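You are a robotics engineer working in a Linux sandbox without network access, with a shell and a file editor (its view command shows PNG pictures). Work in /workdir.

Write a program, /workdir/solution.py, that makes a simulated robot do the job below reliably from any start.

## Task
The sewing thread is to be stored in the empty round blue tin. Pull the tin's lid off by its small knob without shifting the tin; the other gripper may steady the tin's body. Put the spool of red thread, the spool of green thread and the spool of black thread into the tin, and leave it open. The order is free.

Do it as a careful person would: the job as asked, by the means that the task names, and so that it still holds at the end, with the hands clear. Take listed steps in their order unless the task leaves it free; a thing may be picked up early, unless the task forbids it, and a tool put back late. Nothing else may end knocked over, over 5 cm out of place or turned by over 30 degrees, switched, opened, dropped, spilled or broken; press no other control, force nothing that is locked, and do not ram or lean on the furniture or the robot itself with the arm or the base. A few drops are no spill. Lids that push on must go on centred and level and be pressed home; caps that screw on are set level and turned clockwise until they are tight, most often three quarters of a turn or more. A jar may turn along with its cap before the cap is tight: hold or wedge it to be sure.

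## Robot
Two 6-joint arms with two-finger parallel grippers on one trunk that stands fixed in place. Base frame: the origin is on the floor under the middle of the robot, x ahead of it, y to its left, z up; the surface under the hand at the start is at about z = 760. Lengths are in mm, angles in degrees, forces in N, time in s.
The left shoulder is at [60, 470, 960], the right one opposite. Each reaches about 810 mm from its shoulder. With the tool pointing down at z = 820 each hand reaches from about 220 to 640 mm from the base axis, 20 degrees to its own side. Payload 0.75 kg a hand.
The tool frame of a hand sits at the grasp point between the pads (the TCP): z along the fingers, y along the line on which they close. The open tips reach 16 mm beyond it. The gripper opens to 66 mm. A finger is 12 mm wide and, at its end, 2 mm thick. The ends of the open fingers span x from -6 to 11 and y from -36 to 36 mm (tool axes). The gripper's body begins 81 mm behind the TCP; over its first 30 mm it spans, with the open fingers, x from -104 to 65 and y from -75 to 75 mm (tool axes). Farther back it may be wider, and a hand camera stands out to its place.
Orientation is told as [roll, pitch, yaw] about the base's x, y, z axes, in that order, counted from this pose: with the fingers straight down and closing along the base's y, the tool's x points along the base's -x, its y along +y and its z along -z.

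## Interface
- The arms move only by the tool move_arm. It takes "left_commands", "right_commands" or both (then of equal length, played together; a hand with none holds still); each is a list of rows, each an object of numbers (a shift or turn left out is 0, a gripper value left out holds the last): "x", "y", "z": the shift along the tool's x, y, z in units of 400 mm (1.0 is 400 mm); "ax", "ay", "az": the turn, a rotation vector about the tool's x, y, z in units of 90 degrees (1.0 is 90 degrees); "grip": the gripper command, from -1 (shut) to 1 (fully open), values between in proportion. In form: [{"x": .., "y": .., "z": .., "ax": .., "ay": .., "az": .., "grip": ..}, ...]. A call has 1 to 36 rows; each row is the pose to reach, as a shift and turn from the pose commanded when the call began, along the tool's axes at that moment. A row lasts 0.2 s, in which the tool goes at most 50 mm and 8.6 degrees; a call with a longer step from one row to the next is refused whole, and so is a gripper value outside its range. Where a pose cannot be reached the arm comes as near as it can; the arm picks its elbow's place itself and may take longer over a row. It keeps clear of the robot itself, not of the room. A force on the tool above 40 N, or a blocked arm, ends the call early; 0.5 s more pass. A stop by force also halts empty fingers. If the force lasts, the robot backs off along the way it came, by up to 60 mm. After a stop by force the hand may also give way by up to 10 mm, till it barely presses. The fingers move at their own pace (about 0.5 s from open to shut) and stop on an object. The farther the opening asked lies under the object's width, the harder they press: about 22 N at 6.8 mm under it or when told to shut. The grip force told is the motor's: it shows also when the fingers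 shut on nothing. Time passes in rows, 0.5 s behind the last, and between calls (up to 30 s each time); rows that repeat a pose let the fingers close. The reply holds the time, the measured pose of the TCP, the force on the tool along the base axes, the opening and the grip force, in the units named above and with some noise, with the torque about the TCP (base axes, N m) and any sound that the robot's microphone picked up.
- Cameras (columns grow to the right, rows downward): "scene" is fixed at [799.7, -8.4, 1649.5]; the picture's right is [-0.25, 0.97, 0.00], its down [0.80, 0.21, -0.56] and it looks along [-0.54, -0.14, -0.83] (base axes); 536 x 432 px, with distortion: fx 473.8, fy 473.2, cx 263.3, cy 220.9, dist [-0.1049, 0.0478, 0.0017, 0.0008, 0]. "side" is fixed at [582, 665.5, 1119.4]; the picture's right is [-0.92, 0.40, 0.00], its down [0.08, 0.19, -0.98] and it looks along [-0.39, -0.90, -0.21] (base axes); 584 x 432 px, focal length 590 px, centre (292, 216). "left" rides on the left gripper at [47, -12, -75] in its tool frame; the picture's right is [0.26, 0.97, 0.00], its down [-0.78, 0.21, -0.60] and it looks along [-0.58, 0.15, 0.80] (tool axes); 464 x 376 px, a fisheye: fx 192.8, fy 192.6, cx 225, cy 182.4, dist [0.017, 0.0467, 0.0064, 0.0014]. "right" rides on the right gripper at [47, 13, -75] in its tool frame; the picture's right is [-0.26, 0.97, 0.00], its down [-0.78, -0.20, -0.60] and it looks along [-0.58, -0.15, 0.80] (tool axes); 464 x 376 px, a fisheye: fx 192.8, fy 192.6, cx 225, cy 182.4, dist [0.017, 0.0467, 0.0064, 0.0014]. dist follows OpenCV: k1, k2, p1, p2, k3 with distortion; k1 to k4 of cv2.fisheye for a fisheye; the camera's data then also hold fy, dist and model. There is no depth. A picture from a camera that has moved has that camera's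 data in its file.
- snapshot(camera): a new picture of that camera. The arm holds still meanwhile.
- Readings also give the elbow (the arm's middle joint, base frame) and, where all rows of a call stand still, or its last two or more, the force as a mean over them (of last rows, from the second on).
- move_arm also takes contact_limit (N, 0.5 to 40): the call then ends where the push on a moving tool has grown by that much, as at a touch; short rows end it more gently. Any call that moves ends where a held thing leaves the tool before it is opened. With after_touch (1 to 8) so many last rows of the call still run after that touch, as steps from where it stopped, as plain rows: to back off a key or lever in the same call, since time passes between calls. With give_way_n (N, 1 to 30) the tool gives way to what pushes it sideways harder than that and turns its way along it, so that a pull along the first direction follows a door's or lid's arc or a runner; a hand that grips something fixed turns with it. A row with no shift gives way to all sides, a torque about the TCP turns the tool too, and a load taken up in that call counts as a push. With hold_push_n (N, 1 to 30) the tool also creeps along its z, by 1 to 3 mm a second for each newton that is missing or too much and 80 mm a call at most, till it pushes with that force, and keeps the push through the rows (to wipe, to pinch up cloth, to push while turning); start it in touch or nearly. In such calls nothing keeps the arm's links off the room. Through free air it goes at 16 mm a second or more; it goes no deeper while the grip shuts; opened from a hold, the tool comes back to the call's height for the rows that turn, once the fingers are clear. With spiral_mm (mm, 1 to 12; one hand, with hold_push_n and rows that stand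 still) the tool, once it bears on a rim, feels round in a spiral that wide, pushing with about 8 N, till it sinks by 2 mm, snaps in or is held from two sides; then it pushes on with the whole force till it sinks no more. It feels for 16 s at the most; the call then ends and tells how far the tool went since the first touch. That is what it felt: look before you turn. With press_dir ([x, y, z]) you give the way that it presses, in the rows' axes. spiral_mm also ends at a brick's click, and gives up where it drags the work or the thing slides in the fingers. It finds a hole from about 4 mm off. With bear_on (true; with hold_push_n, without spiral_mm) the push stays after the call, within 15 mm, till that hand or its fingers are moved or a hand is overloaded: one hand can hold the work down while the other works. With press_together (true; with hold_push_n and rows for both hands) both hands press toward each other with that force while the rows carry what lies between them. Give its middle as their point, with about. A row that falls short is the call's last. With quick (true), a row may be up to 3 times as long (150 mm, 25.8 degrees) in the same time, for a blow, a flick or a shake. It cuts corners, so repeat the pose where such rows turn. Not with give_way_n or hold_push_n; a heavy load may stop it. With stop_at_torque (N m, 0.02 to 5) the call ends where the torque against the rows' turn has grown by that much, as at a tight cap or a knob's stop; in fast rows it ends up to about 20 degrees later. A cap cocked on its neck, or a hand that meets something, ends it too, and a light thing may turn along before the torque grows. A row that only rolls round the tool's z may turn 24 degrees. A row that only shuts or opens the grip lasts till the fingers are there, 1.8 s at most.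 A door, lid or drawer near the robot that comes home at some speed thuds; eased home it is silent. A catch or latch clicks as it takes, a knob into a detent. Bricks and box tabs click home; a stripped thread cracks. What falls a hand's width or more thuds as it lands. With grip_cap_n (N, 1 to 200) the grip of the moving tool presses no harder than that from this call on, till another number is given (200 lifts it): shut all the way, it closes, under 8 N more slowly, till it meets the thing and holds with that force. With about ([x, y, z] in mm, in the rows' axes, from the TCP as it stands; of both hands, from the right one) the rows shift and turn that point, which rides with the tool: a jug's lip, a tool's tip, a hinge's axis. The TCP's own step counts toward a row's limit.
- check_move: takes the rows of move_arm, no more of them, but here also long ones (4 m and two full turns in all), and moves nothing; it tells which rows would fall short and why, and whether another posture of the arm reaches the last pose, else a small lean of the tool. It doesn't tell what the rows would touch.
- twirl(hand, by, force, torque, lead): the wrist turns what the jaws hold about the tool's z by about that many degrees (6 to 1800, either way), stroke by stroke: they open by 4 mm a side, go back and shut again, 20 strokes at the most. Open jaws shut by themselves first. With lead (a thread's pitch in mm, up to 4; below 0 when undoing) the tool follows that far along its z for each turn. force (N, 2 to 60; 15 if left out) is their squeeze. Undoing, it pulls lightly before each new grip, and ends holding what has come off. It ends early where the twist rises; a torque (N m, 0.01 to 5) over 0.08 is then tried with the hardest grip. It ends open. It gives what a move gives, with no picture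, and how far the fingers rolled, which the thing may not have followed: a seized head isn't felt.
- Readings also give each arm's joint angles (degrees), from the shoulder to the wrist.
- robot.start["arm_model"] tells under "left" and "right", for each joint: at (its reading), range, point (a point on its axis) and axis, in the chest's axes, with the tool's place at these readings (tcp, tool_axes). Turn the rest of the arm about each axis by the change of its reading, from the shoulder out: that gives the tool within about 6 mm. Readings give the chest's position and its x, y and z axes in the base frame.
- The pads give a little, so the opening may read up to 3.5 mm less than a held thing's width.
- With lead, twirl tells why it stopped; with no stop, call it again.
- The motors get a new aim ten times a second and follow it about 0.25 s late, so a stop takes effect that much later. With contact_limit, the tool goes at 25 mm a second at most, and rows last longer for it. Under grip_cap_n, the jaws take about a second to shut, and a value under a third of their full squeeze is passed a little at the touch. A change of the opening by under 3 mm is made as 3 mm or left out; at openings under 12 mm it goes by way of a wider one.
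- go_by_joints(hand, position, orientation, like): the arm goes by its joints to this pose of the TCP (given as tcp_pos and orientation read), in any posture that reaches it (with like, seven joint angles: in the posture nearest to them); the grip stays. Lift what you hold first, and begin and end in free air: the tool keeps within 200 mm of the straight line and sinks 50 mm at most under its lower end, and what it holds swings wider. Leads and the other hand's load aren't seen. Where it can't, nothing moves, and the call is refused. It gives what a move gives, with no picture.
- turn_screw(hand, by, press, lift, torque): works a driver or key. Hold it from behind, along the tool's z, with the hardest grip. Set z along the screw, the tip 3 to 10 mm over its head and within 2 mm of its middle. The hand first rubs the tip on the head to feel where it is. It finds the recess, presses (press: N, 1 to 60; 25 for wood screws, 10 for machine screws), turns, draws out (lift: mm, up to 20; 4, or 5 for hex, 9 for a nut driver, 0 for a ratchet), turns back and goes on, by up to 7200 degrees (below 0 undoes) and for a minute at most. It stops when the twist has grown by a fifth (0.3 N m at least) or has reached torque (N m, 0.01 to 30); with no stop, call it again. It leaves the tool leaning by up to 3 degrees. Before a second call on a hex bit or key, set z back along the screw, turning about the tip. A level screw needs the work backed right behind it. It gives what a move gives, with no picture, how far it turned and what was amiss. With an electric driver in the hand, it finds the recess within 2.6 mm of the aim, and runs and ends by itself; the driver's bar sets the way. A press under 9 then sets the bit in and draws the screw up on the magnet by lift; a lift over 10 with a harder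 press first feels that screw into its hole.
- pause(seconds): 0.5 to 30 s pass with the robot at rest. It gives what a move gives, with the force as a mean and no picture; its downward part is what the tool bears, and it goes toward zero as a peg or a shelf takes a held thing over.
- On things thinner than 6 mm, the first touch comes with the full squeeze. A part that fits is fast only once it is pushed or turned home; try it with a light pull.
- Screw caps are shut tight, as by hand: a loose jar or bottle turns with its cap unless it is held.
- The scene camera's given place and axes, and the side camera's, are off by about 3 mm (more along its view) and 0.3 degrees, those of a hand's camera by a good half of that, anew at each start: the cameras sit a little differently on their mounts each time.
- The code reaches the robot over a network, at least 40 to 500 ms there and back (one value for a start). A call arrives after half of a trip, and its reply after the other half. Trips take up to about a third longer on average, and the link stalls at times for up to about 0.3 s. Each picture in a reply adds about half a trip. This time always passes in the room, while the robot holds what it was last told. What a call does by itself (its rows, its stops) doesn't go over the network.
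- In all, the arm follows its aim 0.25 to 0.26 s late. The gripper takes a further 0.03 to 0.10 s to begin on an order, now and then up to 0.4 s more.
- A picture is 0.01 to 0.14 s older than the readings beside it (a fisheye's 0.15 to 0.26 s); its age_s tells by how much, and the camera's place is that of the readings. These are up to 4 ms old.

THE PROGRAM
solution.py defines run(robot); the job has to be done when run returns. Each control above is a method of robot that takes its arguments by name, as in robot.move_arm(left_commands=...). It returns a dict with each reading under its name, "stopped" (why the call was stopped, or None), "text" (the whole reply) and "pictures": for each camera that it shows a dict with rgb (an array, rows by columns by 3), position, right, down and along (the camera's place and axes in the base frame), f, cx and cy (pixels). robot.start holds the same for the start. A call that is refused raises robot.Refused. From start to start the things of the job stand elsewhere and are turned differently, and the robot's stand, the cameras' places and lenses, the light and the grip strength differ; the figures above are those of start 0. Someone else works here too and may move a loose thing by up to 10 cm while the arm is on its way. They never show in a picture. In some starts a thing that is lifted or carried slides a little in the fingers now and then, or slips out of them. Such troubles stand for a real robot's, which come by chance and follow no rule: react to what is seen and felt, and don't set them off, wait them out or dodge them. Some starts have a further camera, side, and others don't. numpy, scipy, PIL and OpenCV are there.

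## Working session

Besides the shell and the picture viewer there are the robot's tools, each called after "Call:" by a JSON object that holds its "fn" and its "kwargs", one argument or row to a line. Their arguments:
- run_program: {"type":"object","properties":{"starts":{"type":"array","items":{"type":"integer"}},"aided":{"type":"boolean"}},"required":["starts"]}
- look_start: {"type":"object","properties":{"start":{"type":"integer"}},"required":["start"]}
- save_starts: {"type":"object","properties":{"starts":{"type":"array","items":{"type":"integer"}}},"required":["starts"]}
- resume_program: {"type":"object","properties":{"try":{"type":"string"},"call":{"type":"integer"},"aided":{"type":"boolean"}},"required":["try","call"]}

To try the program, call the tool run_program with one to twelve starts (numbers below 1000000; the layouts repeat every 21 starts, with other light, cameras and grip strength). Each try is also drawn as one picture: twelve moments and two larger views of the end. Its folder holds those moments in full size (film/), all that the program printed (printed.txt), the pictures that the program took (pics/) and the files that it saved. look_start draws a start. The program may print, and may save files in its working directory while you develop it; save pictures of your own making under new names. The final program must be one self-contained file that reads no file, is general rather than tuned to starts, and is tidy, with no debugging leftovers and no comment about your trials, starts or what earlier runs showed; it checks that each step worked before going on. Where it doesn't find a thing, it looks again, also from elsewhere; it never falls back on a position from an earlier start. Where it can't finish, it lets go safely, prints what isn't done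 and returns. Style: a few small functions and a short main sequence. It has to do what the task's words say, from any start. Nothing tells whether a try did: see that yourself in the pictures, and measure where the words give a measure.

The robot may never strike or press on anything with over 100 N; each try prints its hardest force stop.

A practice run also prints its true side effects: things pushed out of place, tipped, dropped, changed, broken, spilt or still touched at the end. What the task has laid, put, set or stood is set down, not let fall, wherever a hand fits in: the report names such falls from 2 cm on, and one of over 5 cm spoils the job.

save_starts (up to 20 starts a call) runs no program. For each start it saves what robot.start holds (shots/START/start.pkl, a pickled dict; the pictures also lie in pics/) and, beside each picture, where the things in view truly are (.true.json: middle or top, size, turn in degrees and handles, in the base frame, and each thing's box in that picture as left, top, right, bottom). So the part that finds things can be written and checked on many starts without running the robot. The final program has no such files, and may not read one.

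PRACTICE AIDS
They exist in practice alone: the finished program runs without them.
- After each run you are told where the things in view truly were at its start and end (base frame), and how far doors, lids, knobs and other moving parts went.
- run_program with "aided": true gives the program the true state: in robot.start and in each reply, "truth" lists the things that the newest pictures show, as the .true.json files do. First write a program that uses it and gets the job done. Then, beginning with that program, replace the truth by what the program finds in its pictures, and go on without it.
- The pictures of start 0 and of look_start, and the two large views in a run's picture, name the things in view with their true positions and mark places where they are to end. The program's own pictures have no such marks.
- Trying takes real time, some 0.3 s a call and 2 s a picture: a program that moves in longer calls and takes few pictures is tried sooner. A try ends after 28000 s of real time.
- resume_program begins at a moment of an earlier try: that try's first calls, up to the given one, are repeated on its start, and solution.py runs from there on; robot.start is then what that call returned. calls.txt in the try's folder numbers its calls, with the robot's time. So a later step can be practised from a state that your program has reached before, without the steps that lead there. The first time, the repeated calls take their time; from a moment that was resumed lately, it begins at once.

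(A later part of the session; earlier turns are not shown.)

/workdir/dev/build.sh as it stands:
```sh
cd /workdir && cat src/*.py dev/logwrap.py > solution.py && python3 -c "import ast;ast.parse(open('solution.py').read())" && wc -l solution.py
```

```bash
cd /workdir; cat src/c_arm.py src/d_plan.py
```

```text
# ---------------------------------------------------------------- moving

def tool_axes(heading, lean):
    """The tool's axes with the fingers leaning from straight down toward heading, closing level."""
    return Rotation.from_euler("ZY", [heading, -lean], degrees=True).as_matrix() @ TOOL_DOWN


def turned(vector):
    return Rotation.from_rotvec(vector, degrees=True).as_matrix()


def turn_of(matrix):
    return Rotation.from_matrix(matrix).as_rotvec(degrees=True)


class Arm:
    """One arm. Its poses are the readings put right by what its camera has seen (shift and skew)."""

    def __init__(self, robot, name):
        self.robot, self.name, self.side = robot, name, 1 if name == "left" else -1
        self.reading, self.model = robot.start, robot.start["arm_model"][name]
        self.shift, self.skew, self.slack = np.zeros(3), np.eye(3), np.zeros(7)
        links = np.vstack([np.array(self.model["point"])[[1, 3, 5]], self.model["tcp"]])
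        self.shoulder = links[0] + robot.start["chest position"]
        self.upper_arm, self.forearm, self.tool_length = np.linalg.norm(np.diff(links, axis=0), axis=1)
        self.reach = 0.97 * (self.upper_arm + self.forearm)
        self.holding, self.picture = False, robot.start["pictures"][name]
        view = View(self.picture)
        self.camera_axes, self.camera_fit = view.axes @ self.axes, 0.1
        self.camera_given = self.camera = (view.position - self.position) @ self.axes
        self.find_camera()

    @property
    def position(self):
        return self.reading[self.name + "_tcp_pos"] + self.shift

    @property
    def axes(self):
        return self.skew @ Rotation.from_euler("xyz", self.reading[self.name + "_orientation"], degrees=True).as_matrix() @ TOOL_DOWN

    @property
    def gap(self):
        return self.reading[self.name + "_finger_gap"]

    def heading_to(self, point):
        return np.degrees(np.arctan2(point[1] - self.shoulder[1], point[0] - self.shoulder[0]))

    def wrist(self, position, axes):
        """Where the wrist is, from the shoulder, with the tool in this pose."""
        return position - self.shift - self.tool_length * axes[:, 2] @ self.skew - self.shoulder

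    def reaches(self, position, axes):
        """Whether these TCP positions leave both the elbow and the wrist well bent."""
        wrist = self.wrist(position, axes)
        span, ahead = np.linalg.norm(wrist, axis=-1), unit(wrist * [1, 1, 0])
        cosine = (span ** 2 + self.forearm ** 2 - self.upper_arm ** 2) / (2 * span * self.forearm)
        dip = np.arccos(np.minimum(cosine, 1)) - np.arcsin(wrist[..., 2] / span)
        bend = -np.sin(dip) * (ahead @ axes[:, 2]) - np.cos(dip) * axes[2, 2]
        return (span < self.reach - 3) & (bend > 0.3)

    def upright_for(self, position, heading=None):
        """The tool's axes with the least lean that reaches there."""
        choices = [tool_axes(self.heading_to(position) if heading is None else heading, lean) for lean in range(0, 43, 3)]
        return next((axes for axes in choices if self.reaches(position, axes)), choices[-1])

    def within_reach(self, position, axes):
        wrist = self.wrist(position, axes)
        beyond = np.hypot(*wrist[:2]) - np.sqrt(self.reach ** 2 - wrist[2] ** 2)
        return position - max(beyond, 0) * unit(wrist * [1, 1, 0])

    def forward(self, joints):
        """The TCP, the tool's axes and their Jacobian at these joint angles."""
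        turn, offset, points, axes = np.eye(3), np.zeros(3), [], []
        for point, axis, angle in zip(self.model["point"], self.model["axis"], joints - self.model["at"]):
            points.append(turn @ point + offset)
            axes.append(turn @ axis)
            turn = turn @ turned(np.multiply(axis, angle))
            offset = points[-1] - turn @ point
        tcp = turn @ self.model["tcp"] + offset
        return tcp, turn @ np.transpose(self.model["tool_axes"]), np.c_[np.radians(np.cross(axes, tcp - points)), axes].T

    def inverse(self, joints, position, axes):
        for _ in range(5):
            tcp, tool, jacobian = self.forward(joints)
            joints = joints + np.clip(np.linalg.pinv(jacobian, 1e-3) @ np.r_[position - tcp, turn_of(axes @ tool.T)], -15, 15)
        return joints

    def send(self, rows):
        self.reading = self.robot.move_arm(**{self.name + "_commands": rows})
        if self.reading["stopped"]:
            self.slack = np.zeros(7)
        if self.holding and (self.gap < 10 or "left the" in str(self.reading["stopped"])):
            self.holding = False
            raise Trouble(f"the {self.name} hand lost its load")

    def move(self, position, axes):
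        """One straight move, in which each joint that turns round is also led across its slack."""
        joints = np.array(self.reading[self.name + "_joint angles"])
        start, start_axes, _ = self.forward(joints)
        aim, aim_axes, _ = self.forward(joints + self.slack)
        shift, turn = position - self.position, turn_of(axes @ self.axes.T) @ self.skew
        count, rows = int(max(np.linalg.norm(shift) / 28, np.linalg.norm(turn) / 5.5, 2)) + 1, []
        for share in np.arange(1, min(count, 36) + 1) / count:
            before, joints = joints, self.inverse(joints, start + share * shift, turned(share * turn) @ start_axes)
            band = SLACK + SLACK_PER_MM * apart(self.position + share * shift, self.shoulder)
            self.slack = np.clip(self.slack + np.sign(np.round(joints - before, 2)) * band / 3, -band, 0)
            tcp, tool, _ = self.forward(joints + self.slack)
            row = np.r_[(tcp - aim) @ aim_axes / 400, turn_of(aim_axes.T @ tool) / 90]
            rows.append(dict(zip(("x", "y", "z", "ax", "ay", "az"), row.tolist())))
        self.send(rows)

    def go(self, position, axes, within=6.0, stride=1000.0):
        """Go there, or as near as the arm reaches, rising or sinking by at most stride in one move."""
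        stalls = 0
        for _ in range(int(abs(position[2] - self.position[2]) / stride) + 7):
            if np.linalg.norm(self.within_reach(position, axes) - self.position) < within \
                    and np.linalg.norm(turn_of(axes @ self.axes.T)) < 2:
                return
            height = np.clip(position[2], self.position[2] - stride, self.position[2] + stride)
            goal = self.within_reach(np.r_[position[:2], height], axes)
            way = np.linalg.norm(goal - self.position)
            self.move(goal, axes)
            stalls += bool(self.reading["stopped"]) or np.linalg.norm(goal - self.position) > max(0.8 * way, 8)
            if stalls > 1:
                raise Trouble(f"the {self.name} arm is blocked")

    def rise(self, height, stride=1000.0):
        if self.position[2] < height - 8:
            self.go(np.r_[self.position[:2], height], self.axes, stride=stride)

    def travel(self, position, axes=None):
        """Go there over everything on the table."""
        axes = self.upright_for(position) if axes is None else axes
        self.rise(CRUISE)
        self.go(np.r_[position[:2], max(position[2], CRUISE)], axes, within=12)
        self.go(position, axes, within=12)

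    def park(self):
        self.travel(self.shoulder + [320, 0, 70])

    def grip(self, gap):
        self.holding = False
        self.send([{"grip": 2 * gap / OPEN - 1}] * 2)
        self.holding = gap == 0 and self.gap > 12

    def sink(self, position, axes, doubt):
        """Lower the load until it bears, and ease off; tells whether that was within doubt of the position."""
        lag, height = 0.0, self.position[2] - position[2]
        while height > -doubt and lag < (2.5 if height < doubt + 3 else 15):
            step = np.clip(height - doubt, 2.5, 10)
            goal = self.position - step * UP
            self.move(*((np.r_[position[:2], goal[2]], axes) if height > doubt + 8 else (goal, self.axes)))
            lag, height = max(lag + self.position[2] - goal[2] - 0.2 * step, 0), self.position[2] - position[2]
        self.move(self.position + lag * UP, self.axes)
        note("sunk", self.position - position, lag)
        return height < doubt + 10

    def let_go(self, gap=OPEN):
        """Open the fingers this far and draw them straight up, clear of everything."""
        self.grip(gap)
        self.rise(TABLE + TIN_HEIGHT + 35, stride=15)
        self.rise(CRUISE)
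        self.grip(OPEN)

    def look(self):
        self.picture = self.robot.snapshot(camera=self.name)["pictures"][self.name]
        if self.camera_fit < 0.3 and self.gap > OPEN - 2:
            self.find_camera()
        return self.view()

    def view(self):
        view = View(self.picture)
        axes = view.axes.T @ self.camera_axes
        position = view.position - axes @ self.camera_given + self.shift
        view.position, view.axes = position + self.skew @ axes @ self.camera, view.axes @ self.skew.T
        return view

    def find_camera(self):
        """Place the hand's camera by the open fingers that it sees, where they show better than before."""
        view = View(self.picture)
        view.position, view.axes = self.camera_given, self.camera_axes
        camera, fit = fit_mount(view, self.gap)
        if fit > self.camera_fit:
            self.camera, self.camera_fit = camera, fit

    def level(self, seen):
        """Put the skew right, so that what was seen in this pose stands level; gives where it then is."""
        turn = Rotation.align_vectors([UP], [axis_of(seen)])[0].as_matrix()
        self.skew = turn @ self.skew
        return self.position + turn @ (seen[:3] - self.position)


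# ---------------------------------------------------------------- planning

def hand_points(arm, gap):
    """Points on the outside of the fingers, their rail and the cameras (tool frame)."""
    back = np.arange(0, 73, 8.0)
    width, outer = np.minimum(5.2 + 0.31 * back + 4 * (back > 54), 30), gap / 2 + np.minimum(2 + 0.42 * back, 27)
    fingers = [np.c_[a * width, b * y, TIP - back] for a in (-1, 1) for b in (-1, 1) for y in (outer, gap / 2 + 0.09 * back)]
    rail = [[x, y, -75] for x in (-20, 20) for y in np.linspace(-77, 77, 9)]
    cameras = [[x, y - 12.5 * arm.side, z] for x, z in ((42, -84), (54, -76), (62, -86), (-112, -100)) for y in (-14, 14)]
    return np.vstack(fingers + [rail, cameras])


def gap_to(beside, above):
    """The least room between a hand's points and an upright body; height is held better, so it counts double."""
    return np.where((beside > 0) & (above > 0), np.hypot(beside, 2 * above), np.maximum(beside, 2 * above)).min(-1)


def spool_gap(points, spool):
    return gap_to(apart(points, spool) - footprint(spool), points[..., 2] - spool[2] - rest_height(spool))


def footprint(spool):
    return FLANGE_RADIUS if stands(spool) else np.hypot(FLANGE_RADIUS, SPOOL_HALF)


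def stands(spool):
    return abs(axis_of(spool)[2]) > 0.7


def release_gap(held):
    along = abs(axis_of(held)[1])
    return min(2 * (SPOOL_HALF * along + FLANGE_RADIUS * np.sqrt(1 - along ** 2)) + 12, OPEN)


def grasp_position(spool, axes):
    return spool[:3] + 14 * stands(spool) * UP - (TIP - 7.5) * axes[:, 2]


def best_grasp(arm, lean, spool, drums, others):
    """The way to take a spool with most room round the fingers: (room, axes)."""
    ahead = arm.heading_to(spool)
    if stands(spool):
        turns = np.arange(-90, 91, 10)
    else:
        turns = (np.degrees(np.arctan2(spool[4], spool[3])) - ahead) % 90 + np.array([-90, 0])
    choices = [(-np.inf, None)]
    for turn in turns:
        axes = tool_axes(ahead + turn, lean)
        position = grasp_position(spool, axes)
        if arm.reaches(position + [[0, 0, 0], [0, 0, 60]], axes).all():
            points = position + hand_points(arm, OPEN) @ axes.T
            rooms = [gap_to(apart(points, drum) - LID_RADIUS, points[:, 2] - drum[2]) for drum in drums]
            rooms += [spool_gap(points, other) for other in others]
            choices.append((min(rooms + [ROOM + 4]) - 0.03 * abs(turn), axes))
    return max(choices, key=first)


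def best_place(arm, leans, held, tin, stored):
    """The place in the tin with most room, for a spool held in this pose of the tool's frame: (room, its pose, axes)."""
    spots = np.stack(np.meshgrid(*[np.arange(-66, 67, 5.5)] * 2, TIN_FLOOR - TIN_HEIGHT), -1).reshape(-1, 3)
    spots = tin + spots[apart(spots, [0, 0]) < 67]
    hand = hand_points(arm, release_gap(held)) - held[:3]
    choices = [(-np.inf, None, None)]
    for lean, turn in itertools.product(leans, range(-60, 61, 15)):
        axes = tool_axes(arm.heading_to(tin) + turn, lean)
        spool = pose_of(np.zeros(3), axes @ axis_of(held))
        askew = abs((np.degrees(np.linalg.norm(spool[3:])) + 45) % 90 - 45)
        middles = spots + rest_height(spool) * UP
        middles = middles[arm.reaches(middles - axes @ held[:3], axes)]
        if len(middles):
            points = middles[:, None] + hand @ axes.T
            rooms = [gap_to(TIN_RADIUS - 1.5 - apart(points, tin), points[..., 2] - tin[2])]
            for other in stored:
                rooms += [spool_gap(points, other), apart(middles, other) - footprint(spool) - footprint(other)]
            room = np.minimum(np.min(rooms, axis=0), ROOM) + 0.04 * (apart(middles, tin) - 67)
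            choices.append((room.max() - 0.01 * abs(turn) - 0.06 * askew ** 2, np.r_[middles[room.argmax()], spool[3:]], axes))
    return max(choices, key=first)


def in_hand(spool, position, axes):
    """A spool's pose in the tool's frame."""
    return pose_of((spool[:3] - position) @ axes, axis_of(spool) @ axes)


def best_transfer(arms, spool, tin, drums, others, stored):
    """The arm, grasp and place that leave most room both at the spool and in the tin."""
    best = Transfer(-np.inf, None, None, None)
    for lean, arm in itertools.product(range(0, 40, 3), arms):
        grasp_room, axes = best_grasp(arm, lean, spool, drums, others)
        if grasp_room - 0.06 * lean > best.room:
            room, place, _ = best_place(arm, [lean], in_hand(spool, grasp_position(spool, axes), axes), tin, stored)
            best = max(best, Transfer(min(room, grasp_room) - 0.06 * lean, arm, axes, place), key=first)
    return best


def share_out(arms, loose, stored, tin, drums):
    """A transfer for each loose spool, such that they leave room for each other in the tin."""
    plans = {}
    for colour in list(loose) * 3:
        others = [spool for other, spool in loose.items() if other != colour]
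        taken = [plan.place for other, plan in plans.items() if other != colour and plan.arm]
        plans[colour] = best_transfer(arms, loose[colour], tin, drums, others, stored + taken)
    return plans


def free_spot(view, arm, tin, spools):
    """A place for the lid on the arm's side of the tin: (room round it, the middle of its lower edge)."""
    steps = np.arange(-200, 201, 4.0), arm.side * np.arange(0, 700, 4.0)
    spots = np.stack(np.meshgrid(tin[0] + steps[0], tin[1] + steps[1], TABLE), -1)[:, :, 0]
    bare = np.pad(view.sample(table_map(view), spots) > 0.5, 1)
    room = 4 * ndimage.distance_transform_edt(bare)[1:-1, 1:-1] - LID_RADIUS
    elbow_room = np.min([apart(spots, tin) - TIN_RADIUS] + [apart(spots, spool) for spool in spools], axis=0) - LID_RADIUS
    room = np.minimum(room, elbow_room - 30)
    best = np.argmax(np.minimum(room, 25) + 0.1 * np.minimum(elbow_room, 110) - 0.01 * apart(spots, tin))
    return room.flat[best], spots.reshape(-1, 3)[best]
```

```bash
cd /workdir; cat src/e_job.py dev/logwrap.py
```

```text
# ---------------------------------------------------------------- the job

class Job:
    """What is known of the things on the table, and the steps that deal with them."""

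    def __init__(self, robot):
        self.robot, self.arms = robot, [Arm(robot, "left"), Arm(robot, "right")]
        self.tin = self.lid = self.refuge = None
        self.is_open, self.loose, self.stored, self.decoys = False, {}, {}, []

    def use(self, arm):
        """Get the other arm out of this one's way."""
        for other in self.arms:
            if other is not arm:
                other.park()
        return arm

    def clear_hands(self):
        """Set down what a hand still holds where there is room for it, and open both hands."""
        for arm in self.arms:
            if arm.holding:
                position, axes = self.refuge
                arm.travel(np.r_[position[:2], CRUISE], axes)
                arm.sink(position, axes, 10)
            if arm.gap < OPEN - 3:
                arm.let_go(min(arm.gap + 14, OPEN))

    def scene(self):
        self.use(None)
        return View(self.robot.snapshot(camera="scene")["pictures"]["scene"])

    def look_down(self, arm, ahead, aside, height=230):
        """A hand's view from high up, so far ahead of the tin and to the arm's side of it."""
        position = np.r_[self.tin[:2], TABLE] + [ahead, arm.side * aside, height]
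        self.use(arm).travel(position, arm.upright_for(position, 0))
        return arm.look()

    def views(self):
        """Views of the table from one place after another."""
        yield self.scene()
        for (ahead, aside), arm in itertools.product(((-130, 190), (-130, 40), (-15, 400), (60, 230)), self.arms):
            yield self.look_down(arm, ahead, aside)

    def find_tin(self):
        for look in [self.scene] + [arm.look for arm in self.arms]:
            pose, fit = fit_tin(look(), [450, 0, TABLE + TIN_HEIGHT], box(300))
            note("tin", pose, fit)
            if fit > 0.07:
                self.tin = pose[:3]
                return
        raise Trouble("the tin is not to be seen")

    def align(self, arm, reach=110):
        """Put an arm's readings right by the tin under its camera."""
        mark = self.tin if self.is_open else np.r_[self.tin[:2], LID_SEAT]
        seen, fit = (fit_rim if self.is_open else fit_lid)(arm.look(), mark, box(reach, 20))
        note("align", arm.name, seen[:3] - mark, np.degrees(seen[3:]), fit)
        if fit < 0.05 or apart(seen, mark) > 45:
            raise Trouble("the tin is not where it stood")
        arm.shift = arm.shift + mark - arm.level(seen)

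    def seek(self, colours, reach):
        """The spools within reach of the tin's middle; looks from elsewhere until each is seen clearly."""
        found = {colour: (0.15, None) for colour in colours}
        for view in self.views() if found else []:
            for colour in found:
                spool, fit = find_spool(view, colour, self.tin, reach)
                note("seek", colour, spool, fit)
                fit *= 0.5 ** sum(apart(spool, decoy) < 25 for decoy in self.decoys) * (1 if stands(spool) else 0.7)
                if self.is_open or apart(spool, self.tin) > TIN_RADIUS:
                    found[colour] = max(found[colour], (fit, on_floor(view, spool)), key=first)
            if min(map(first, found.values())) > 0.35:
                break
        return {colour: spool for colour, (_, spool) in found.items() if spool is not None}

    def survey(self):
        """See where the tin is, which spools are in it and where the others are."""
        self.find_tin()
        for arm in self.arms if not self.is_open else []:
            self.use(arm).travel(self.tin + 110 * UP - 40 * unit((self.tin - arm.shoulder) * [1, 1, 0]))
            self.align(arm)
        spools = {**self.loose, **self.seek(self.stored, TIN_RADIUS - 10)}
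        spools.update(self.seek([colour for colour in COLOURS if colour not in spools], 420))
        self.stored = {colour: spool for colour, spool in spools.items() if apart(spool, self.tin) < TIN_RADIUS}
        self.loose = {colour: spool for colour, spool in spools.items() if colour not in self.stored}

    def grip_knob(self, arm, axes):
        """Close the fingers on the knob, centred so that they don't shove the tin."""
        knob, offset = np.r_[self.tin[:2], LID_SEAT + KNOB_HEIGHT], -(TIP - 7) * axes[:, 2]
        arm.travel(knob + offset + 60 * UP, axes)
        self.align(arm)
        for height in (22, 0, 0, 0, 0, 0, 0):
            arm.go(knob + offset + height * UP, axes, within=2 if height else 0.8, stride=12)
            knob, fit = fit_knob(arm.look(), knob, 12)
            miss = (knob + offset - arm.position) @ axes
            note("knob", miss, fit)
            if fit < 0.04:
                break
            if np.all(np.abs(miss) < [2.5, 0.8, 2.5]):
                arm.grip(0)
                break
        if not arm.holding:
            raise Trouble("the knob was missed")

    def open_tin(self):
        arm = min(self.arms, key=lambda arm: apart(arm.shoulder, self.tin))
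        room, spot = free_spot(self.look_down(arm, -15, 400, 290), arm, self.tin, list(self.loose.values()))
        note("spot", spot, room)
        self.grip_knob(arm, arm.upright_for(self.tin + 60 * UP))
        start, axes = arm.position, arm.axes
        goal = spot + start - np.r_[self.tin[:2], LID_SEAT]
        self.refuge = goal, axes
        arm.go(start + 27 * UP, axes, within=2, stride=3)
        arm.go(start + 50 * UP, axes)
        self.robot.snapshot(camera="scene")
        arm.go(np.r_[goal[:2], start[2] + 50], axes)
        arm.sink(goal, axes, 12)
        arm.let_go()
        self.lid, self.is_open = spot, True
        note("lid", *fit_lid(arm.look(), spot, box(40, 20)))

    def drums(self):
        """The tops of the tin and of the lid."""
        return [self.tin, self.lid + (LID_SKIRT + 6) * UP]

    def follow(self, arm, colour, reach):
        """See a spool again from close by; where it isn't there, it has to be sought anew."""
        known = self.loose.pop(colour)
        spool, fit = fit_spool(arm.look(), colour, known, box(reach, 12, 0.25), floor=TABLE)
        note("spool", colour, spool - known, fit)
        if fit < 0.12:
            self.decoys.append(known)
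            raise Trouble(f"the {colour} spool is not where it was")
        self.loose[colour] = spool
        return spool

    def pick(self, arm, colour, taken):
        """Take a spool; gives its pose in the tool's frame."""
        spool = self.loose[colour]
        others = [spool for other, spool in self.loose.items() if other != colour]
        for reach in (30, 15):
            room, _, axes, _ = best_transfer([arm], spool, self.tin, self.drums(), others, taken)
            if axes is None:
                del self.loose[colour]
                raise Trouble(f"the {colour} spool is out of reach")
            note("grasp", room, np.degrees(np.arccos(-axes[2, 2])))
            arm.travel(np.r_[spool[:2], CRUISE - 15] + 55 * unit(axes[:, 0] * [1, 1, 0]), axes)
            spool = self.follow(arm, colour, reach)
        arm.go(grasp_position(spool, axes) + 85 * UP, axes, within=4)
        for height in (32, 0, 0, 0):
            arm.go(grasp_position(spool, axes) + height * UP, axes, within=1.5 + height / 20, stride=15)
            spool = self.follow(arm, colour, 15)
            miss = (grasp_position(spool, axes) - arm.position) @ axes
            note("miss", miss)
            if np.all(np.abs(miss) < [2, 1.5, 2.5]):
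                arm.grip(0)
                break
        del self.loose[colour]
        if not arm.holding:
            raise Trouble(f"the {colour} spool was missed")
        self.refuge = arm.position, arm.axes
        return in_hand(spool, arm.position, arm.axes)

    def see_held(self, arm, view, colour, held):
        """How the spool sits in the fingers now."""
        spool, fit = fit_spool(view, colour, pose_of(arm.position + arm.axes @ held[:3], arm.axes @ axis_of(held)), box(12, 12, 0.4))
        note("held", in_hand(spool, arm.position, arm.axes) - held, np.degrees(spool[3:]), fit)
        return in_hand(spool, arm.position, arm.axes) if fit > 0.15 else held

    def put_in(self, arm, colour, held, taken):
        """Carry the held spool over the rim and stand it on the tin's floor."""
        arm.rise(TABLE + 80, stride=15)
        arm.rise(CRUISE)
        held = self.see_held(arm, arm.look(), colour, held)
        room, place, axes = best_place(arm, range(0, 40, 3), held, self.tin, taken)
        if place is None:
            raise Trouble("the tin is out of reach")
        note("place", place[:3] - self.tin, room)
        for height, reach in ((120, 110), (65, 20)):
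            position = place[:3] - axes @ held[:3] + height * UP
            arm.travel(position, axes) if height > 100 else arm.go(position, axes, within=3, stride=15)
            self.align(arm, reach)
            held = self.see_held(arm, arm.view(), colour, held)
        place = pose_of(place[:3], axes @ axis_of(held))
        place[2] = TABLE + TIN_FLOOR + rest_height(place)
        if not arm.sink(place[:3] - axes @ held[:3], axes, 4):
            raise Trouble(f"something is in the {colour} spool's way")
        self.stored[colour] = place
        arm.let_go(release_gap(held))

    def store_spool(self):
        plans = share_out(self.arms, self.loose, list(self.stored.values()), self.tin, self.drums())
        colour = max(plans, key=lambda colour: plans[colour].room)
        room, arm, axes, _ = plans.pop(colour)
        if arm is None:
            self.decoys.append(self.loose.pop(colour))
            raise Trouble(f"the {colour} spool is out of reach")
        note("plan", colour, arm.name, room)
        taken = list(self.stored.values()) + [plan.place for plan in plans.values() if plan.arm]
        self.put_in(arm, colour, self.pick(self.use(arm), colour, taken), taken)


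def run(robot):
    job = Job(robot)
    for rounds_left in range(12, -1, -1):
        try:
            job.clear_hands()
            job.survey()
            if not rounds_left or job.is_open and not job.loose:
                break
            job.store_spool() if job.is_open else job.open_tin()
        except (Trouble, robot.Refused) as trouble:
            print("Trouble:", trouble)
    job.use(None)
    undone = ["open the tin"] * (not job.is_open) + [f"store the {colour} spool" for colour in COLOURS if colour not in job.stored]
    print("Not done: " + ", ".join(undone) if undone else "The three spools are in the open tin.")


NOTES = []
def note(*items):
    fmt = lambda x: np.array2string(x, precision=1, suppress_small=True) if isinstance(x, np.ndarray) else f"{x:.2f}" if isinstance(x, (float, np.floating)) else str(x)
    NOTES.append(f"{len(globals().get('LOG', [0])) - 1:4d} " + " ".join(map(fmt, items)))

_print = print
def print(*items):
    note("PRINT", *items); _print(*items)

_run = run
def run(robot):
    import pickle, time, traceback
    log = [('start', {}, robot.start)]
    class Spy:
        def __getattr__(self, name):
            item = getattr(robot, name)
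            if not callable(item) or isinstance(item, type): return item
            def call(**kw):
                rep = item(**kw); log.append((name, kw, rep))
                if rep.get('stopped'): print('stopped:', str(rep['stopped'])[:150])
                return rep
            return call
    globals()['LOG'] = log
    try: _run(Spy())
    finally:
        pickle.dump(log, open('log.pkl', 'wb'))
        open('notes.txt', 'w').write("\n".join(NOTES) + "\n")
```

```bash
cd /workdir; sh dev/build.sh; cat dev/tl.py dev/pics.py dev/held.py; cat dev/ev.py
```

```text
891 solution.py
from an6 import *
# tl.py run [from to]: timeline of true moves, or all calls in a range
log=load(sys.argv[1]); rng=range(int(sys.argv[2]),int(sys.argv[3])+1) if len(sys.argv)>2 else None
prev={}
def things(r):
    out={}
    for t in r.get('truth',[]):
        if t['name']=='trimmings tin': out['tin']=t['centre']+[t['tilt']]
        if t['name']=='lid' and t['size'][0]>150: out['lid']=t['centre']+[t['tilt']]
    return out
for i,(n,kw,r) in enumerate(log):
    th=things(r); ch={k:v for k,v in th.items() if prev.get(k)!=v}; prev.update(th)
    if (rng and i in rng) or (not rng and 'tin' in ch):
        if n=='move_arm':
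            c=list(kw)[0].split('_')[0]; w=kw[c+'_commands'][-1]
            print(i,c[0],len(kw[c+'_commands']),np.array([w.get(k,0)*400 for k in 'xyz']),np.array(r[c+'_tcp_pos']),np.array(r[c+'_orientation']),'F',np.array(r[c+'_ft_force']).round().astype(int),'gap',r[c+'_finger_gap'],r['stopped'] or '',*[f'{k} {np.array(v).astype(int)}' for k,v in ch.items()])
        else: print(i,n,kw.get('camera',''),*[f'{k} {np.array(v).astype(int)}' for k,v in ch.items()])
from an6 import *
# pics.py k ncols run:idx,idx ...
k=float(sys.argv[1]); ims=[]
for a in sys.argv[3:]:
    run,idx=a.split(':'); log=load(run)
    for i in idx.split(','):
        pic=list(log[int(i)][2]['pictures'].values())[0]; im=big(pic,k,0.8); im=cv2.resize(im,(int(464*k),int(376*k)))
        cv2.putText(im,f'{run} {i}',(5,int(365*k)),0,0.6,(255,255,0),1); ims.append(im)
sheet(ims,int(sys.argv[2]))
from an6 import *
log=load(sys.argv[1]); last=log[0][2]; c='right'
for i,(n,kw,r) in enumerate(log):
    if n=='move_arm': last=r; c=list(kw)[0].split('_')[0]
    if int(sys.argv[2])<=i<=int(sys.argv[3]):
        p=np.array(last[c+'_tcp_pos']); sp=min((t for t in r['truth'] if t['name']=='thread spool'),key=lambda t:np.linalg.norm(t['centre']-p))
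        print(i,n[:4],p,'spool',sp['centre'],sp['tilt'],'spool-tcp',sp['centre']-p,last[c+'_finger_gap'])
import sys,pickle,json,glob,time
import numpy as np, cv2
from PIL import Image
S={}
exec(''.join(open(f).read() for f in sorted(glob.glob('/workdir/src/*.py'))),S)
globals().update({k:v for k,v in S.items() if not k.startswith('__')})
np.set_printoptions(precision=1,suppress=True,linewidth=200)
def ori(rpy): return Rotation.from_euler('xyz',rpy,degrees=True).as_matrix()@TOOL_DOWN
def start(s):
    d=pickle.load(open(f'/workdir/shots/{s}/start.pkl','rb')); th={}
    for f in glob.glob(f'/workdir/shots/{s}/pics/*.true.json'):
        for t in json.load(open(f))['things']: th[(t['name'],tuple(t['centre']))]=t
    return d,list(th.values())
def mount(d,h,pic=None):
    v=View(pic or d['pictures'][h]); R=ori(d[h+'_orientation']); p=np.array(d[h+'_tcp_pos'])
    given=R.T@(v.position-p); v.position=given; v.axes=v.axes@R
    m,val=fit_mount(v,d[h+'_finger_gap']); return m-given,val,v.axes,m
def hand_view(pic,mnt):
    v=View(pic); R=v.axes.T@mnt[2]; v.position=v.position+R@mnt[0]; return v
```

Call:
{"fn": "run_program", "kwargs": {
  "starts": [0,8,2,3],
  "aided": true
}}

```text
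start 0: the program ran to its end; ended at 386 s after 271 calls; force stops 0; side effects: none; picture: runs/009_start0/film.png
truly, at the start (base frame, mm): trimmings tin middle [450.0, -100.0, 802.0], turned 90.0 degrees; thread spool middle [339.0, 92.0, 781.0], turned -31.0 degrees; thread spool middle [308.0, -123.0, 781.0], turned 179.0 degrees; thread spool middle [503.0, -361.0, 781.0], turned -118.0 degrees; lid middle [450.0, -100.0, 848.0], turned 90.0 degrees
truly, at the end (base frame, mm): trimmings tin middle [449.0, -100.0, 802.0], turned 90.0 degrees; thread spool middle [492.0, -65.0, 785.0], turned -50.0 degrees; thread spool middle [500.0, -116.0, 785.0], turned 120.0 degrees; thread spool middle [422.0, -120.0, 785.0], turned -88.0 degrees; lid middle [419.0, -561.0, 777.0], turned 89.0 degrees; glue gun plug middle [430.0, 612.0, 774.0], turned 90.0 degrees; bead bowl middle [650.0, -500.0, 783.0], turned 90.0 degrees; lid middle [765.0, -470.0, 844.0], turned 90.0 degrees; ornament stand middle [672.0, -680.0, 864.0], turned 90.0 degrees; bead jar middle [765.0, -470.0, 804.0], turned 90.0 degrees
truly, parts that move: outlet switch turns from -12 (shut) to 12 (open) degrees: 12 at the start, 12 to 12 on the way, 12 at the end
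Trouble: the green spool is not where it was
solution.py:792: RuntimeWarning: invalid value encountered in arccos
  note("grasp", room, np.degrees(np.arccos(-axes[2, 2])))
The three spools are in the open tin.

start 8: the program ran to its end; ended at 295 s after 229 calls; force stops 0; side effects: none; picture: runs/009_start8/film.png
truly, at the start (base frame, mm): trimmings tin middle [550.0, 0.0, 802.0], turned 90.0 degrees; thread spool middle [519.0, 210.0, 781.0], turned 9.0 degrees; thread spool middle [470.0, -192.0, 781.0], turned -5.0 degrees; thread spool middle [516.0, -138.0, 781.0], turned 138.0 degrees; lid middle [550.0, 0.0, 848.0], turned 90.0 degrees
truly, at the end (base frame, mm): trimmings tin middle [551.0, 0.0, 802.0], turned 90.0 degrees; thread spool middle [594.0, 12.0, 785.0], turned 54.0 degrees; thread spool middle [542.0, -14.0, 785.0], turned 20.0 degrees; thread spool middle [542.0, 42.0, 785.0], turned 122.0 degrees; lid middle [541.0, 424.0, 777.0], turned 92.0 degrees; outlet switch middle [450.0, 712.0, 765.0], turned to 12.0 degrees (shut -12.0, open 12.0); glue gun plug middle [530.0, 712.0, 774.0], turned 90.0 degrees
truly, parts that move: outlet switch turns from -12 (shut) to 12 (open) degrees: 12 at the start, 12 to 12 on the way, 12 at the end
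The three spools are in the open tin.

start 2: the program ran to its end; ended at 443 s after 269 calls; force stops 0; side effects: none; picture: runs/009_start2/film.png
truly, at the start (base frame, mm): trimmings tin middle [500.0, 50.0, 802.0], turned 90.0 degrees; thread spool middle [432.0, 191.0, 781.0], turned 53.0 degrees; thread spool middle [364.0, -143.0, 781.0], turned -67.0 degrees; thread spool middle [459.0, -193.0, 781.0], turned -138.0 degrees; lid middle [500.0, 50.0, 848.0], turned 90.0 degrees; bead bowl middle [700.0, -350.0, 783.0], turned 90.0 degrees
truly, at the end (base frame, mm): trimmings tin middle [504.0, 48.0, 802.0], turned 90.0 degrees; thread spool middle [467.0, 78.0, 785.0], turned 54.0 degrees; thread spool middle [537.0, -4.0, 785.0], turned -60.0 degrees; thread spool middle [522.0, 57.0, 785.0], turned -78.0 degrees; lid middle [482.0, 404.0, 777.0], turned 91.0 degrees; outlet switch middle [400.0, 762.0, 765.0], turned to 12.0 degrees (shut -12.0, open 12.0); glue gun plug middle [480.0, 762.0, 774.0], turned 90.0 degrees; ornament stand middle [722.0, -530.0, 864.0], turned 90.0 degrees; bead bowl middle [700.0, -350.0, 783.0], turned 90.0 degrees
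truly, parts that move: outlet switch turns from -12 (shut) to 12 (open) degrees: 12 at the start, 12 to 12 on the way, 12 at the end
The three spools are in the open tin.

start 3: the program ran to its end; ended at 372 s after 239 calls; force stops 0; side effects: none; picture: runs/009_start3/film.png
truly, at the start (base frame, mm): trimmings tin middle [450.0, -100.0, 802.0], turned 90.0 degrees; thread spool middle [383.0, 97.0, 781.0], turned -107.0 degrees; thread spool middle [394.0, -312.0, 781.0], turned -132.0 degrees; thread spool middle [410.0, -257.0, 781.0], turned 83.0 degrees; lid middle [450.0, -100.0, 848.0], turned 90.0 degrees
truly, at the end (base frame, mm): trimmings tin middle [450.0, -100.0, 802.0], turned 90.0 degrees; thread spool middle [489.0, -53.0, 785.0], turned -122.0 degrees; thread spool middle [422.0, -122.0, 785.0], turned -134.0 degrees; thread spool middle [470.0, -111.0, 785.0], turned 65.0 degrees; lid middle [475.0, -508.0, 777.0], turned 91.0 degrees; glue gun plug middle [430.0, 612.0, 774.0], turned 90.0 degrees; outlet switch middle [350.0, 612.0, 765.0], turned to 12.0 degrees (shut -12.0, open 12.0); bead bowl middle [650.0, -500.0, 783.0], turned 90.0 degrees; lid middle [765.0, -470.0, 844.0], turned 90.0 degrees; ornament stand middle [673.0, -680.0, 864.0], turned 90.0 degrees; bead jar middle [765.0, -470.0, 804.0], turned 90.0 degrees
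truly, parts that move: outlet switch turns from -12 (shut) to 12 (open) degrees: 12 at the start, 12 to 12 on the way, 12 at the end
The three spools are in the open tin.
```

```bash
cd /workdir/dev; python3 tl.py 009_start2; cat ../runs/009_start2/notes.txt
```

```text
0 start  tin [500  50 802   0] lid [500  50 848   0]
30 l 2 [0 0 0] [498.5  41.7 868.7] [  4.  -15.5 -44. ] F [0 0 6] gap 20.2  tin [501  51 802   0] lid [501  51 848   0]
32 l 3 [ 2.6  1.9 -0.6] [497.7  43.2 871.1] [  3.9 -15.3 -43.8] F [ 23 -24  -3] gap 20.2  tin [500  51 802   0] lid [499  52 850   0]
33 l 3 [ 5.2 -2.8 18.1] [500.   41.5 877.9] [  4.1 -15.7 -44.1] F [-20  21  -2] gap 20.2  tin [501  50 802   0] lid [502  50 857   0]
34 l 3 [ -9.2   0.5 -26.7] [499.6  40.3 879.7] [  4.1 -15.6 -44.1] F [ 14 -12  -5] gap 20.2  tin [502  50 802   0] lid [501  49 859   0]
35 l 3 [ 3.7  2.  -0.9] [496.2  43.4 880. ] [  4.  -14.8 -43.9] F [ 3 -2 -8] gap 20.2  tin [499  52 802   0] lid [498  52 859   1]
36 l 3 [ 3.1 -0.9 18.7] [498.8  41.  883.2] [  4.  -15.8 -43.9] F [-17  18  -3] gap 19.4  tin [503  49 802   0] lid [501  49 863   6]
37 l 3 [ -9.1   2.1 -26.5] [499.7  41.4 887.1] [  3.9 -15.8 -44.1] F [ 13 -12  -6] gap 19.4  tin [504  48 802   0] lid [502  49 867   6]
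   3 tin [499.4  59.5 845.    0.    0. ] 0.17
   5 align left [  6.3 -16.3  -1. ] [-2.9 -1.7] 0.10
   8 align right [  3.2 -10.9   1.7] [0.8 0.7] 0.12
  10 seek red [790.2 -72.2 781.8   0.1  -0.2] 0.17
  10 seek green [ 362.5 -138.5  781.2    0.    -0. ] 0.87
  10 seek black [ 459.  -189.4  781.9   -0.    -0. ] 0.86
  12 seek red [433.9 201.9 778.4  -0.    0. ] 0.26
  12 seek green [499.4  59.5 781.5   0.    0. ] -0.00
  12 seek black [461.  395.2 775.3   1.5  -0.3] 0.35
  15 seek red [411.  211.  780.4   0.   -0. ] 0.98
  15 seek green [ 767.9 -262.7  768.3    1.7   -0.7] 0.03
  15 seek black [ 454.3 -178.7  780.    -0.    -0. ] 0.76
  18 spot [479.4 419.5 760. ] 25.30
  20 align left [2.1 1.3 2.7] [-0.6 -0.5] 0.11
  26 knob [ 5.   0.4 20.1] 0.10
  29 knob [-1.9  0.4  0.8] 0.09
  60 sunk [ 3.6  0.4 10.9] 2.60
  69 lid [477.3 424.4 757.1   0.   -0. ] 0.11
  71 tin [503.7  54.4 845.    0.    0. ] 0.25
  71 plan green left 15.56
  71 grasp 15.56 36.00
  74 spool green [-6.2 -6.5 -0.4 -0.   0. ] 0.66
  74 grasp 15.32 36.00
  77 spool green [ 1.2 -1.  -0.7 -0.   0. ] 0.63
  84 spool green [-0.7  6.7  3.2  0.  -0. ] 0.58
  84 miss [24.4  2.1 20.5]
  88 spool green [-2.4  0.4  1.7 -0.   0. ] 0.59
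  88 miss [-0.9 -1.4 -2.9]
  96 spool green [ 0.1 -1.  -0.7  0.  -0. ] 0.59
  96 miss [-3.3  0.2  0.2]
 103 spool green [ 0.3  0.5  0.6 -0.   0. ] 0.59
 103 miss [ 0.7  0.4 -0.3]
 108 held [-0.6  1.1 -2.4 -0.  -0. ] [-1.6  3. ] 0.71
 108 place [ 27.5 -55.  -59.9] 17.62
 110 align left [-0.8  4.7  1.4] [-0.8  0.1] 0.09
 110 held [ 0.  -0.   0.9  0.  -0. ] [ 0.2 -0.3] 0.74
 115 align left [ 1.5  0.2 -0.8] [1.  0.4] 0.05
 115 held [ 0.4  0.5  0.1  0.  -0. ] [-2.  -1.3] 0.52
 125 sunk [ 0.5 -2.   1.1] 3.80
 135 tin [503.7  54.4 845.    0.    0. ] 0.25
 136 seek green [503.7  54.4 781.5   0.    0. ] 0.00
 138 seek green [503.7  54.4 781.5   0.    0. ] -0.00
 141 seek green [503.7  54.4 781.5   0.    0. ] 0.00
 144 seek green [535.4   4.7 766.4   1.7  -0.9] 0.04
 147 seek green [532.7   5.2 781.   -0.    0. ] 0.74
 147 plan red left 16.71
 148 grasp 16.71 0.00
 150 spool red [ 18.9 -17.5  -2.2  -0.    0. ] 0.46
 150 grasp 16.30 0.00
 153 spool red [-0.8  4.2  0.9  0.  -0. ] 0.41
 160 spool red [ 3.4  0.2 -1.2  0.   0. ] 0.31
 160 miss [-1.8  1.7 30.7]
 163 spool red [ 0.1 -0.  -0.9  0.  -0. ] 0.36
 163 miss [-0.1 -0.   2.3]
 169 held [-0.5  1.3  0.1 -2.4 -4.7] [-0.3 -0.9] 0.42
 169 place [-27.5  22.  -59.8] 16.69
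 171 align left [-1.7 -3.4 -3. ] [ 0.6 -0.4] 0.19
 171 held [-0.1 -0.2 -0.6  1.4 -1.3] [-0.5 -0.4] 0.42
 176 align left [-0.9  0.6 -0.2] [-0.2  0.3] 0.19
 176 held [ 0.2 -0.2  0.6  3.5  0.5] [-0.2 -0.3] 0.49
 187 sunk [ 1.8 -0.2  1.6] 3.90
 197 tin [503.8  54.1 845.    0.    0. ] 0.27
 198 seek green [503.8  54.1 781.5   0.    0. ] -0.00
 198 seek red [475.8  76.8 781.2  -0.   -0. ] 0.72
 200 seek green [503.8  54.1 781.5   0.    0. ] 0.00
 200 seek red [469.4  76.8 768.9   1.1  -1.3] 0.09
 203 seek green [503.8  54.1 781.5   0.    0. ] -0.00
 203 seek red [463.9  87.3 780.9   0.   -0. ] 1.07
 206 seek green [537.1   5.8 768.7   1.7  -0.8] 0.06
 206 seek red [483.3  67.4 780.   -0.1   0. ] 0.48
 209 seek green [533.6   5.6 780.   -0.   -0. ] 0.71
 209 seek red [472.1  74.1 779.3   0.   -0. ] 1.00
 209 plan black right 8.50
 209 grasp 8.50 39.00
 212 spool black [-0.5 -3.8 -2.8 -0.   0. ] 0.90
 212 grasp 8.61 39.00
 215 spool black [-0.6 -0.1  0.4  0.   0. ] 0.90
 221 spool black [ 1.7  1.4  1.4  0.  -0. ] 0.86
 221 miss [15.8  1.1 23.9]
 224 spool black [ 0.9  0.5  0.4 -0.   0. ] 0.76
 224 miss [-1.2  1.2 -0.7]
 230 held [-0.5 -0.7 -1.1 -0.   0. ] [-1.4  2. ] 0.88
 230 place [ 22.   16.5 -59.5] 7.86
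 232 align right [-1.1 -0.3 -0.4] [-1.   0.4] 0.17
 232 held [-1.6  0.3  0.7 -0.  -0.1] [-1.2 -1.1] 0.81
 237 align right [-5.7 -4.9 -1. ] [-1.7 -0.8] 0.08
 237 held [ 1.1 -0.7  0.4  0.   0.1] [-1.7  0.5] 0.67
 246 sunk [ 1.  -0.2  6.5] 3.80
 256 tin [503.8  54.1 845.    0.    0. ] 0.27
 257 seek green [503.8  54.1 781.5   0.    0. ] 0.00
 257 seek red [464.9  87.9 781.3  -0.   -0. ] 0.73
 257 seek black [521.2  66.5 781.8  -0.   -0. ] 1.01
 259 seek green [503.8  54.1 781.5   0.    0. ] 0.00
 259 seek red [503.8  54.1 781.5   0.    0. ] 0.00
 259 seek black [532.5 128.1 771.6  -0.7  -1.4] 0.17
 262 seek green [503.8  54.1 781.5   0.    0. ] 0.00
 262 seek red [450.3  96.7 780.7   0.   -0. ] 1.07
 262 seek black [540.1 -15.8 773.2   0.6  -1.4] 0.28
 265 seek green [535.8   5.4 769.4   1.7  -0.8] 0.07
 265 seek red [474.2  79.2 778.8  -0.1   0. ] 0.41
 265 seek black [529.2  54.7 780.2  -0.1   0. ] 0.55
 268 seek green [526.9  11.3 779.7  -0.    0. ] 0.69
 268 seek red [458.6  89.1 778.2   0.    0. ] 0.80
 268 seek black [510.3  70.4 779.8  -0.   -0. ] 0.95
 269 PRINT The three spools are in the open tin.
```

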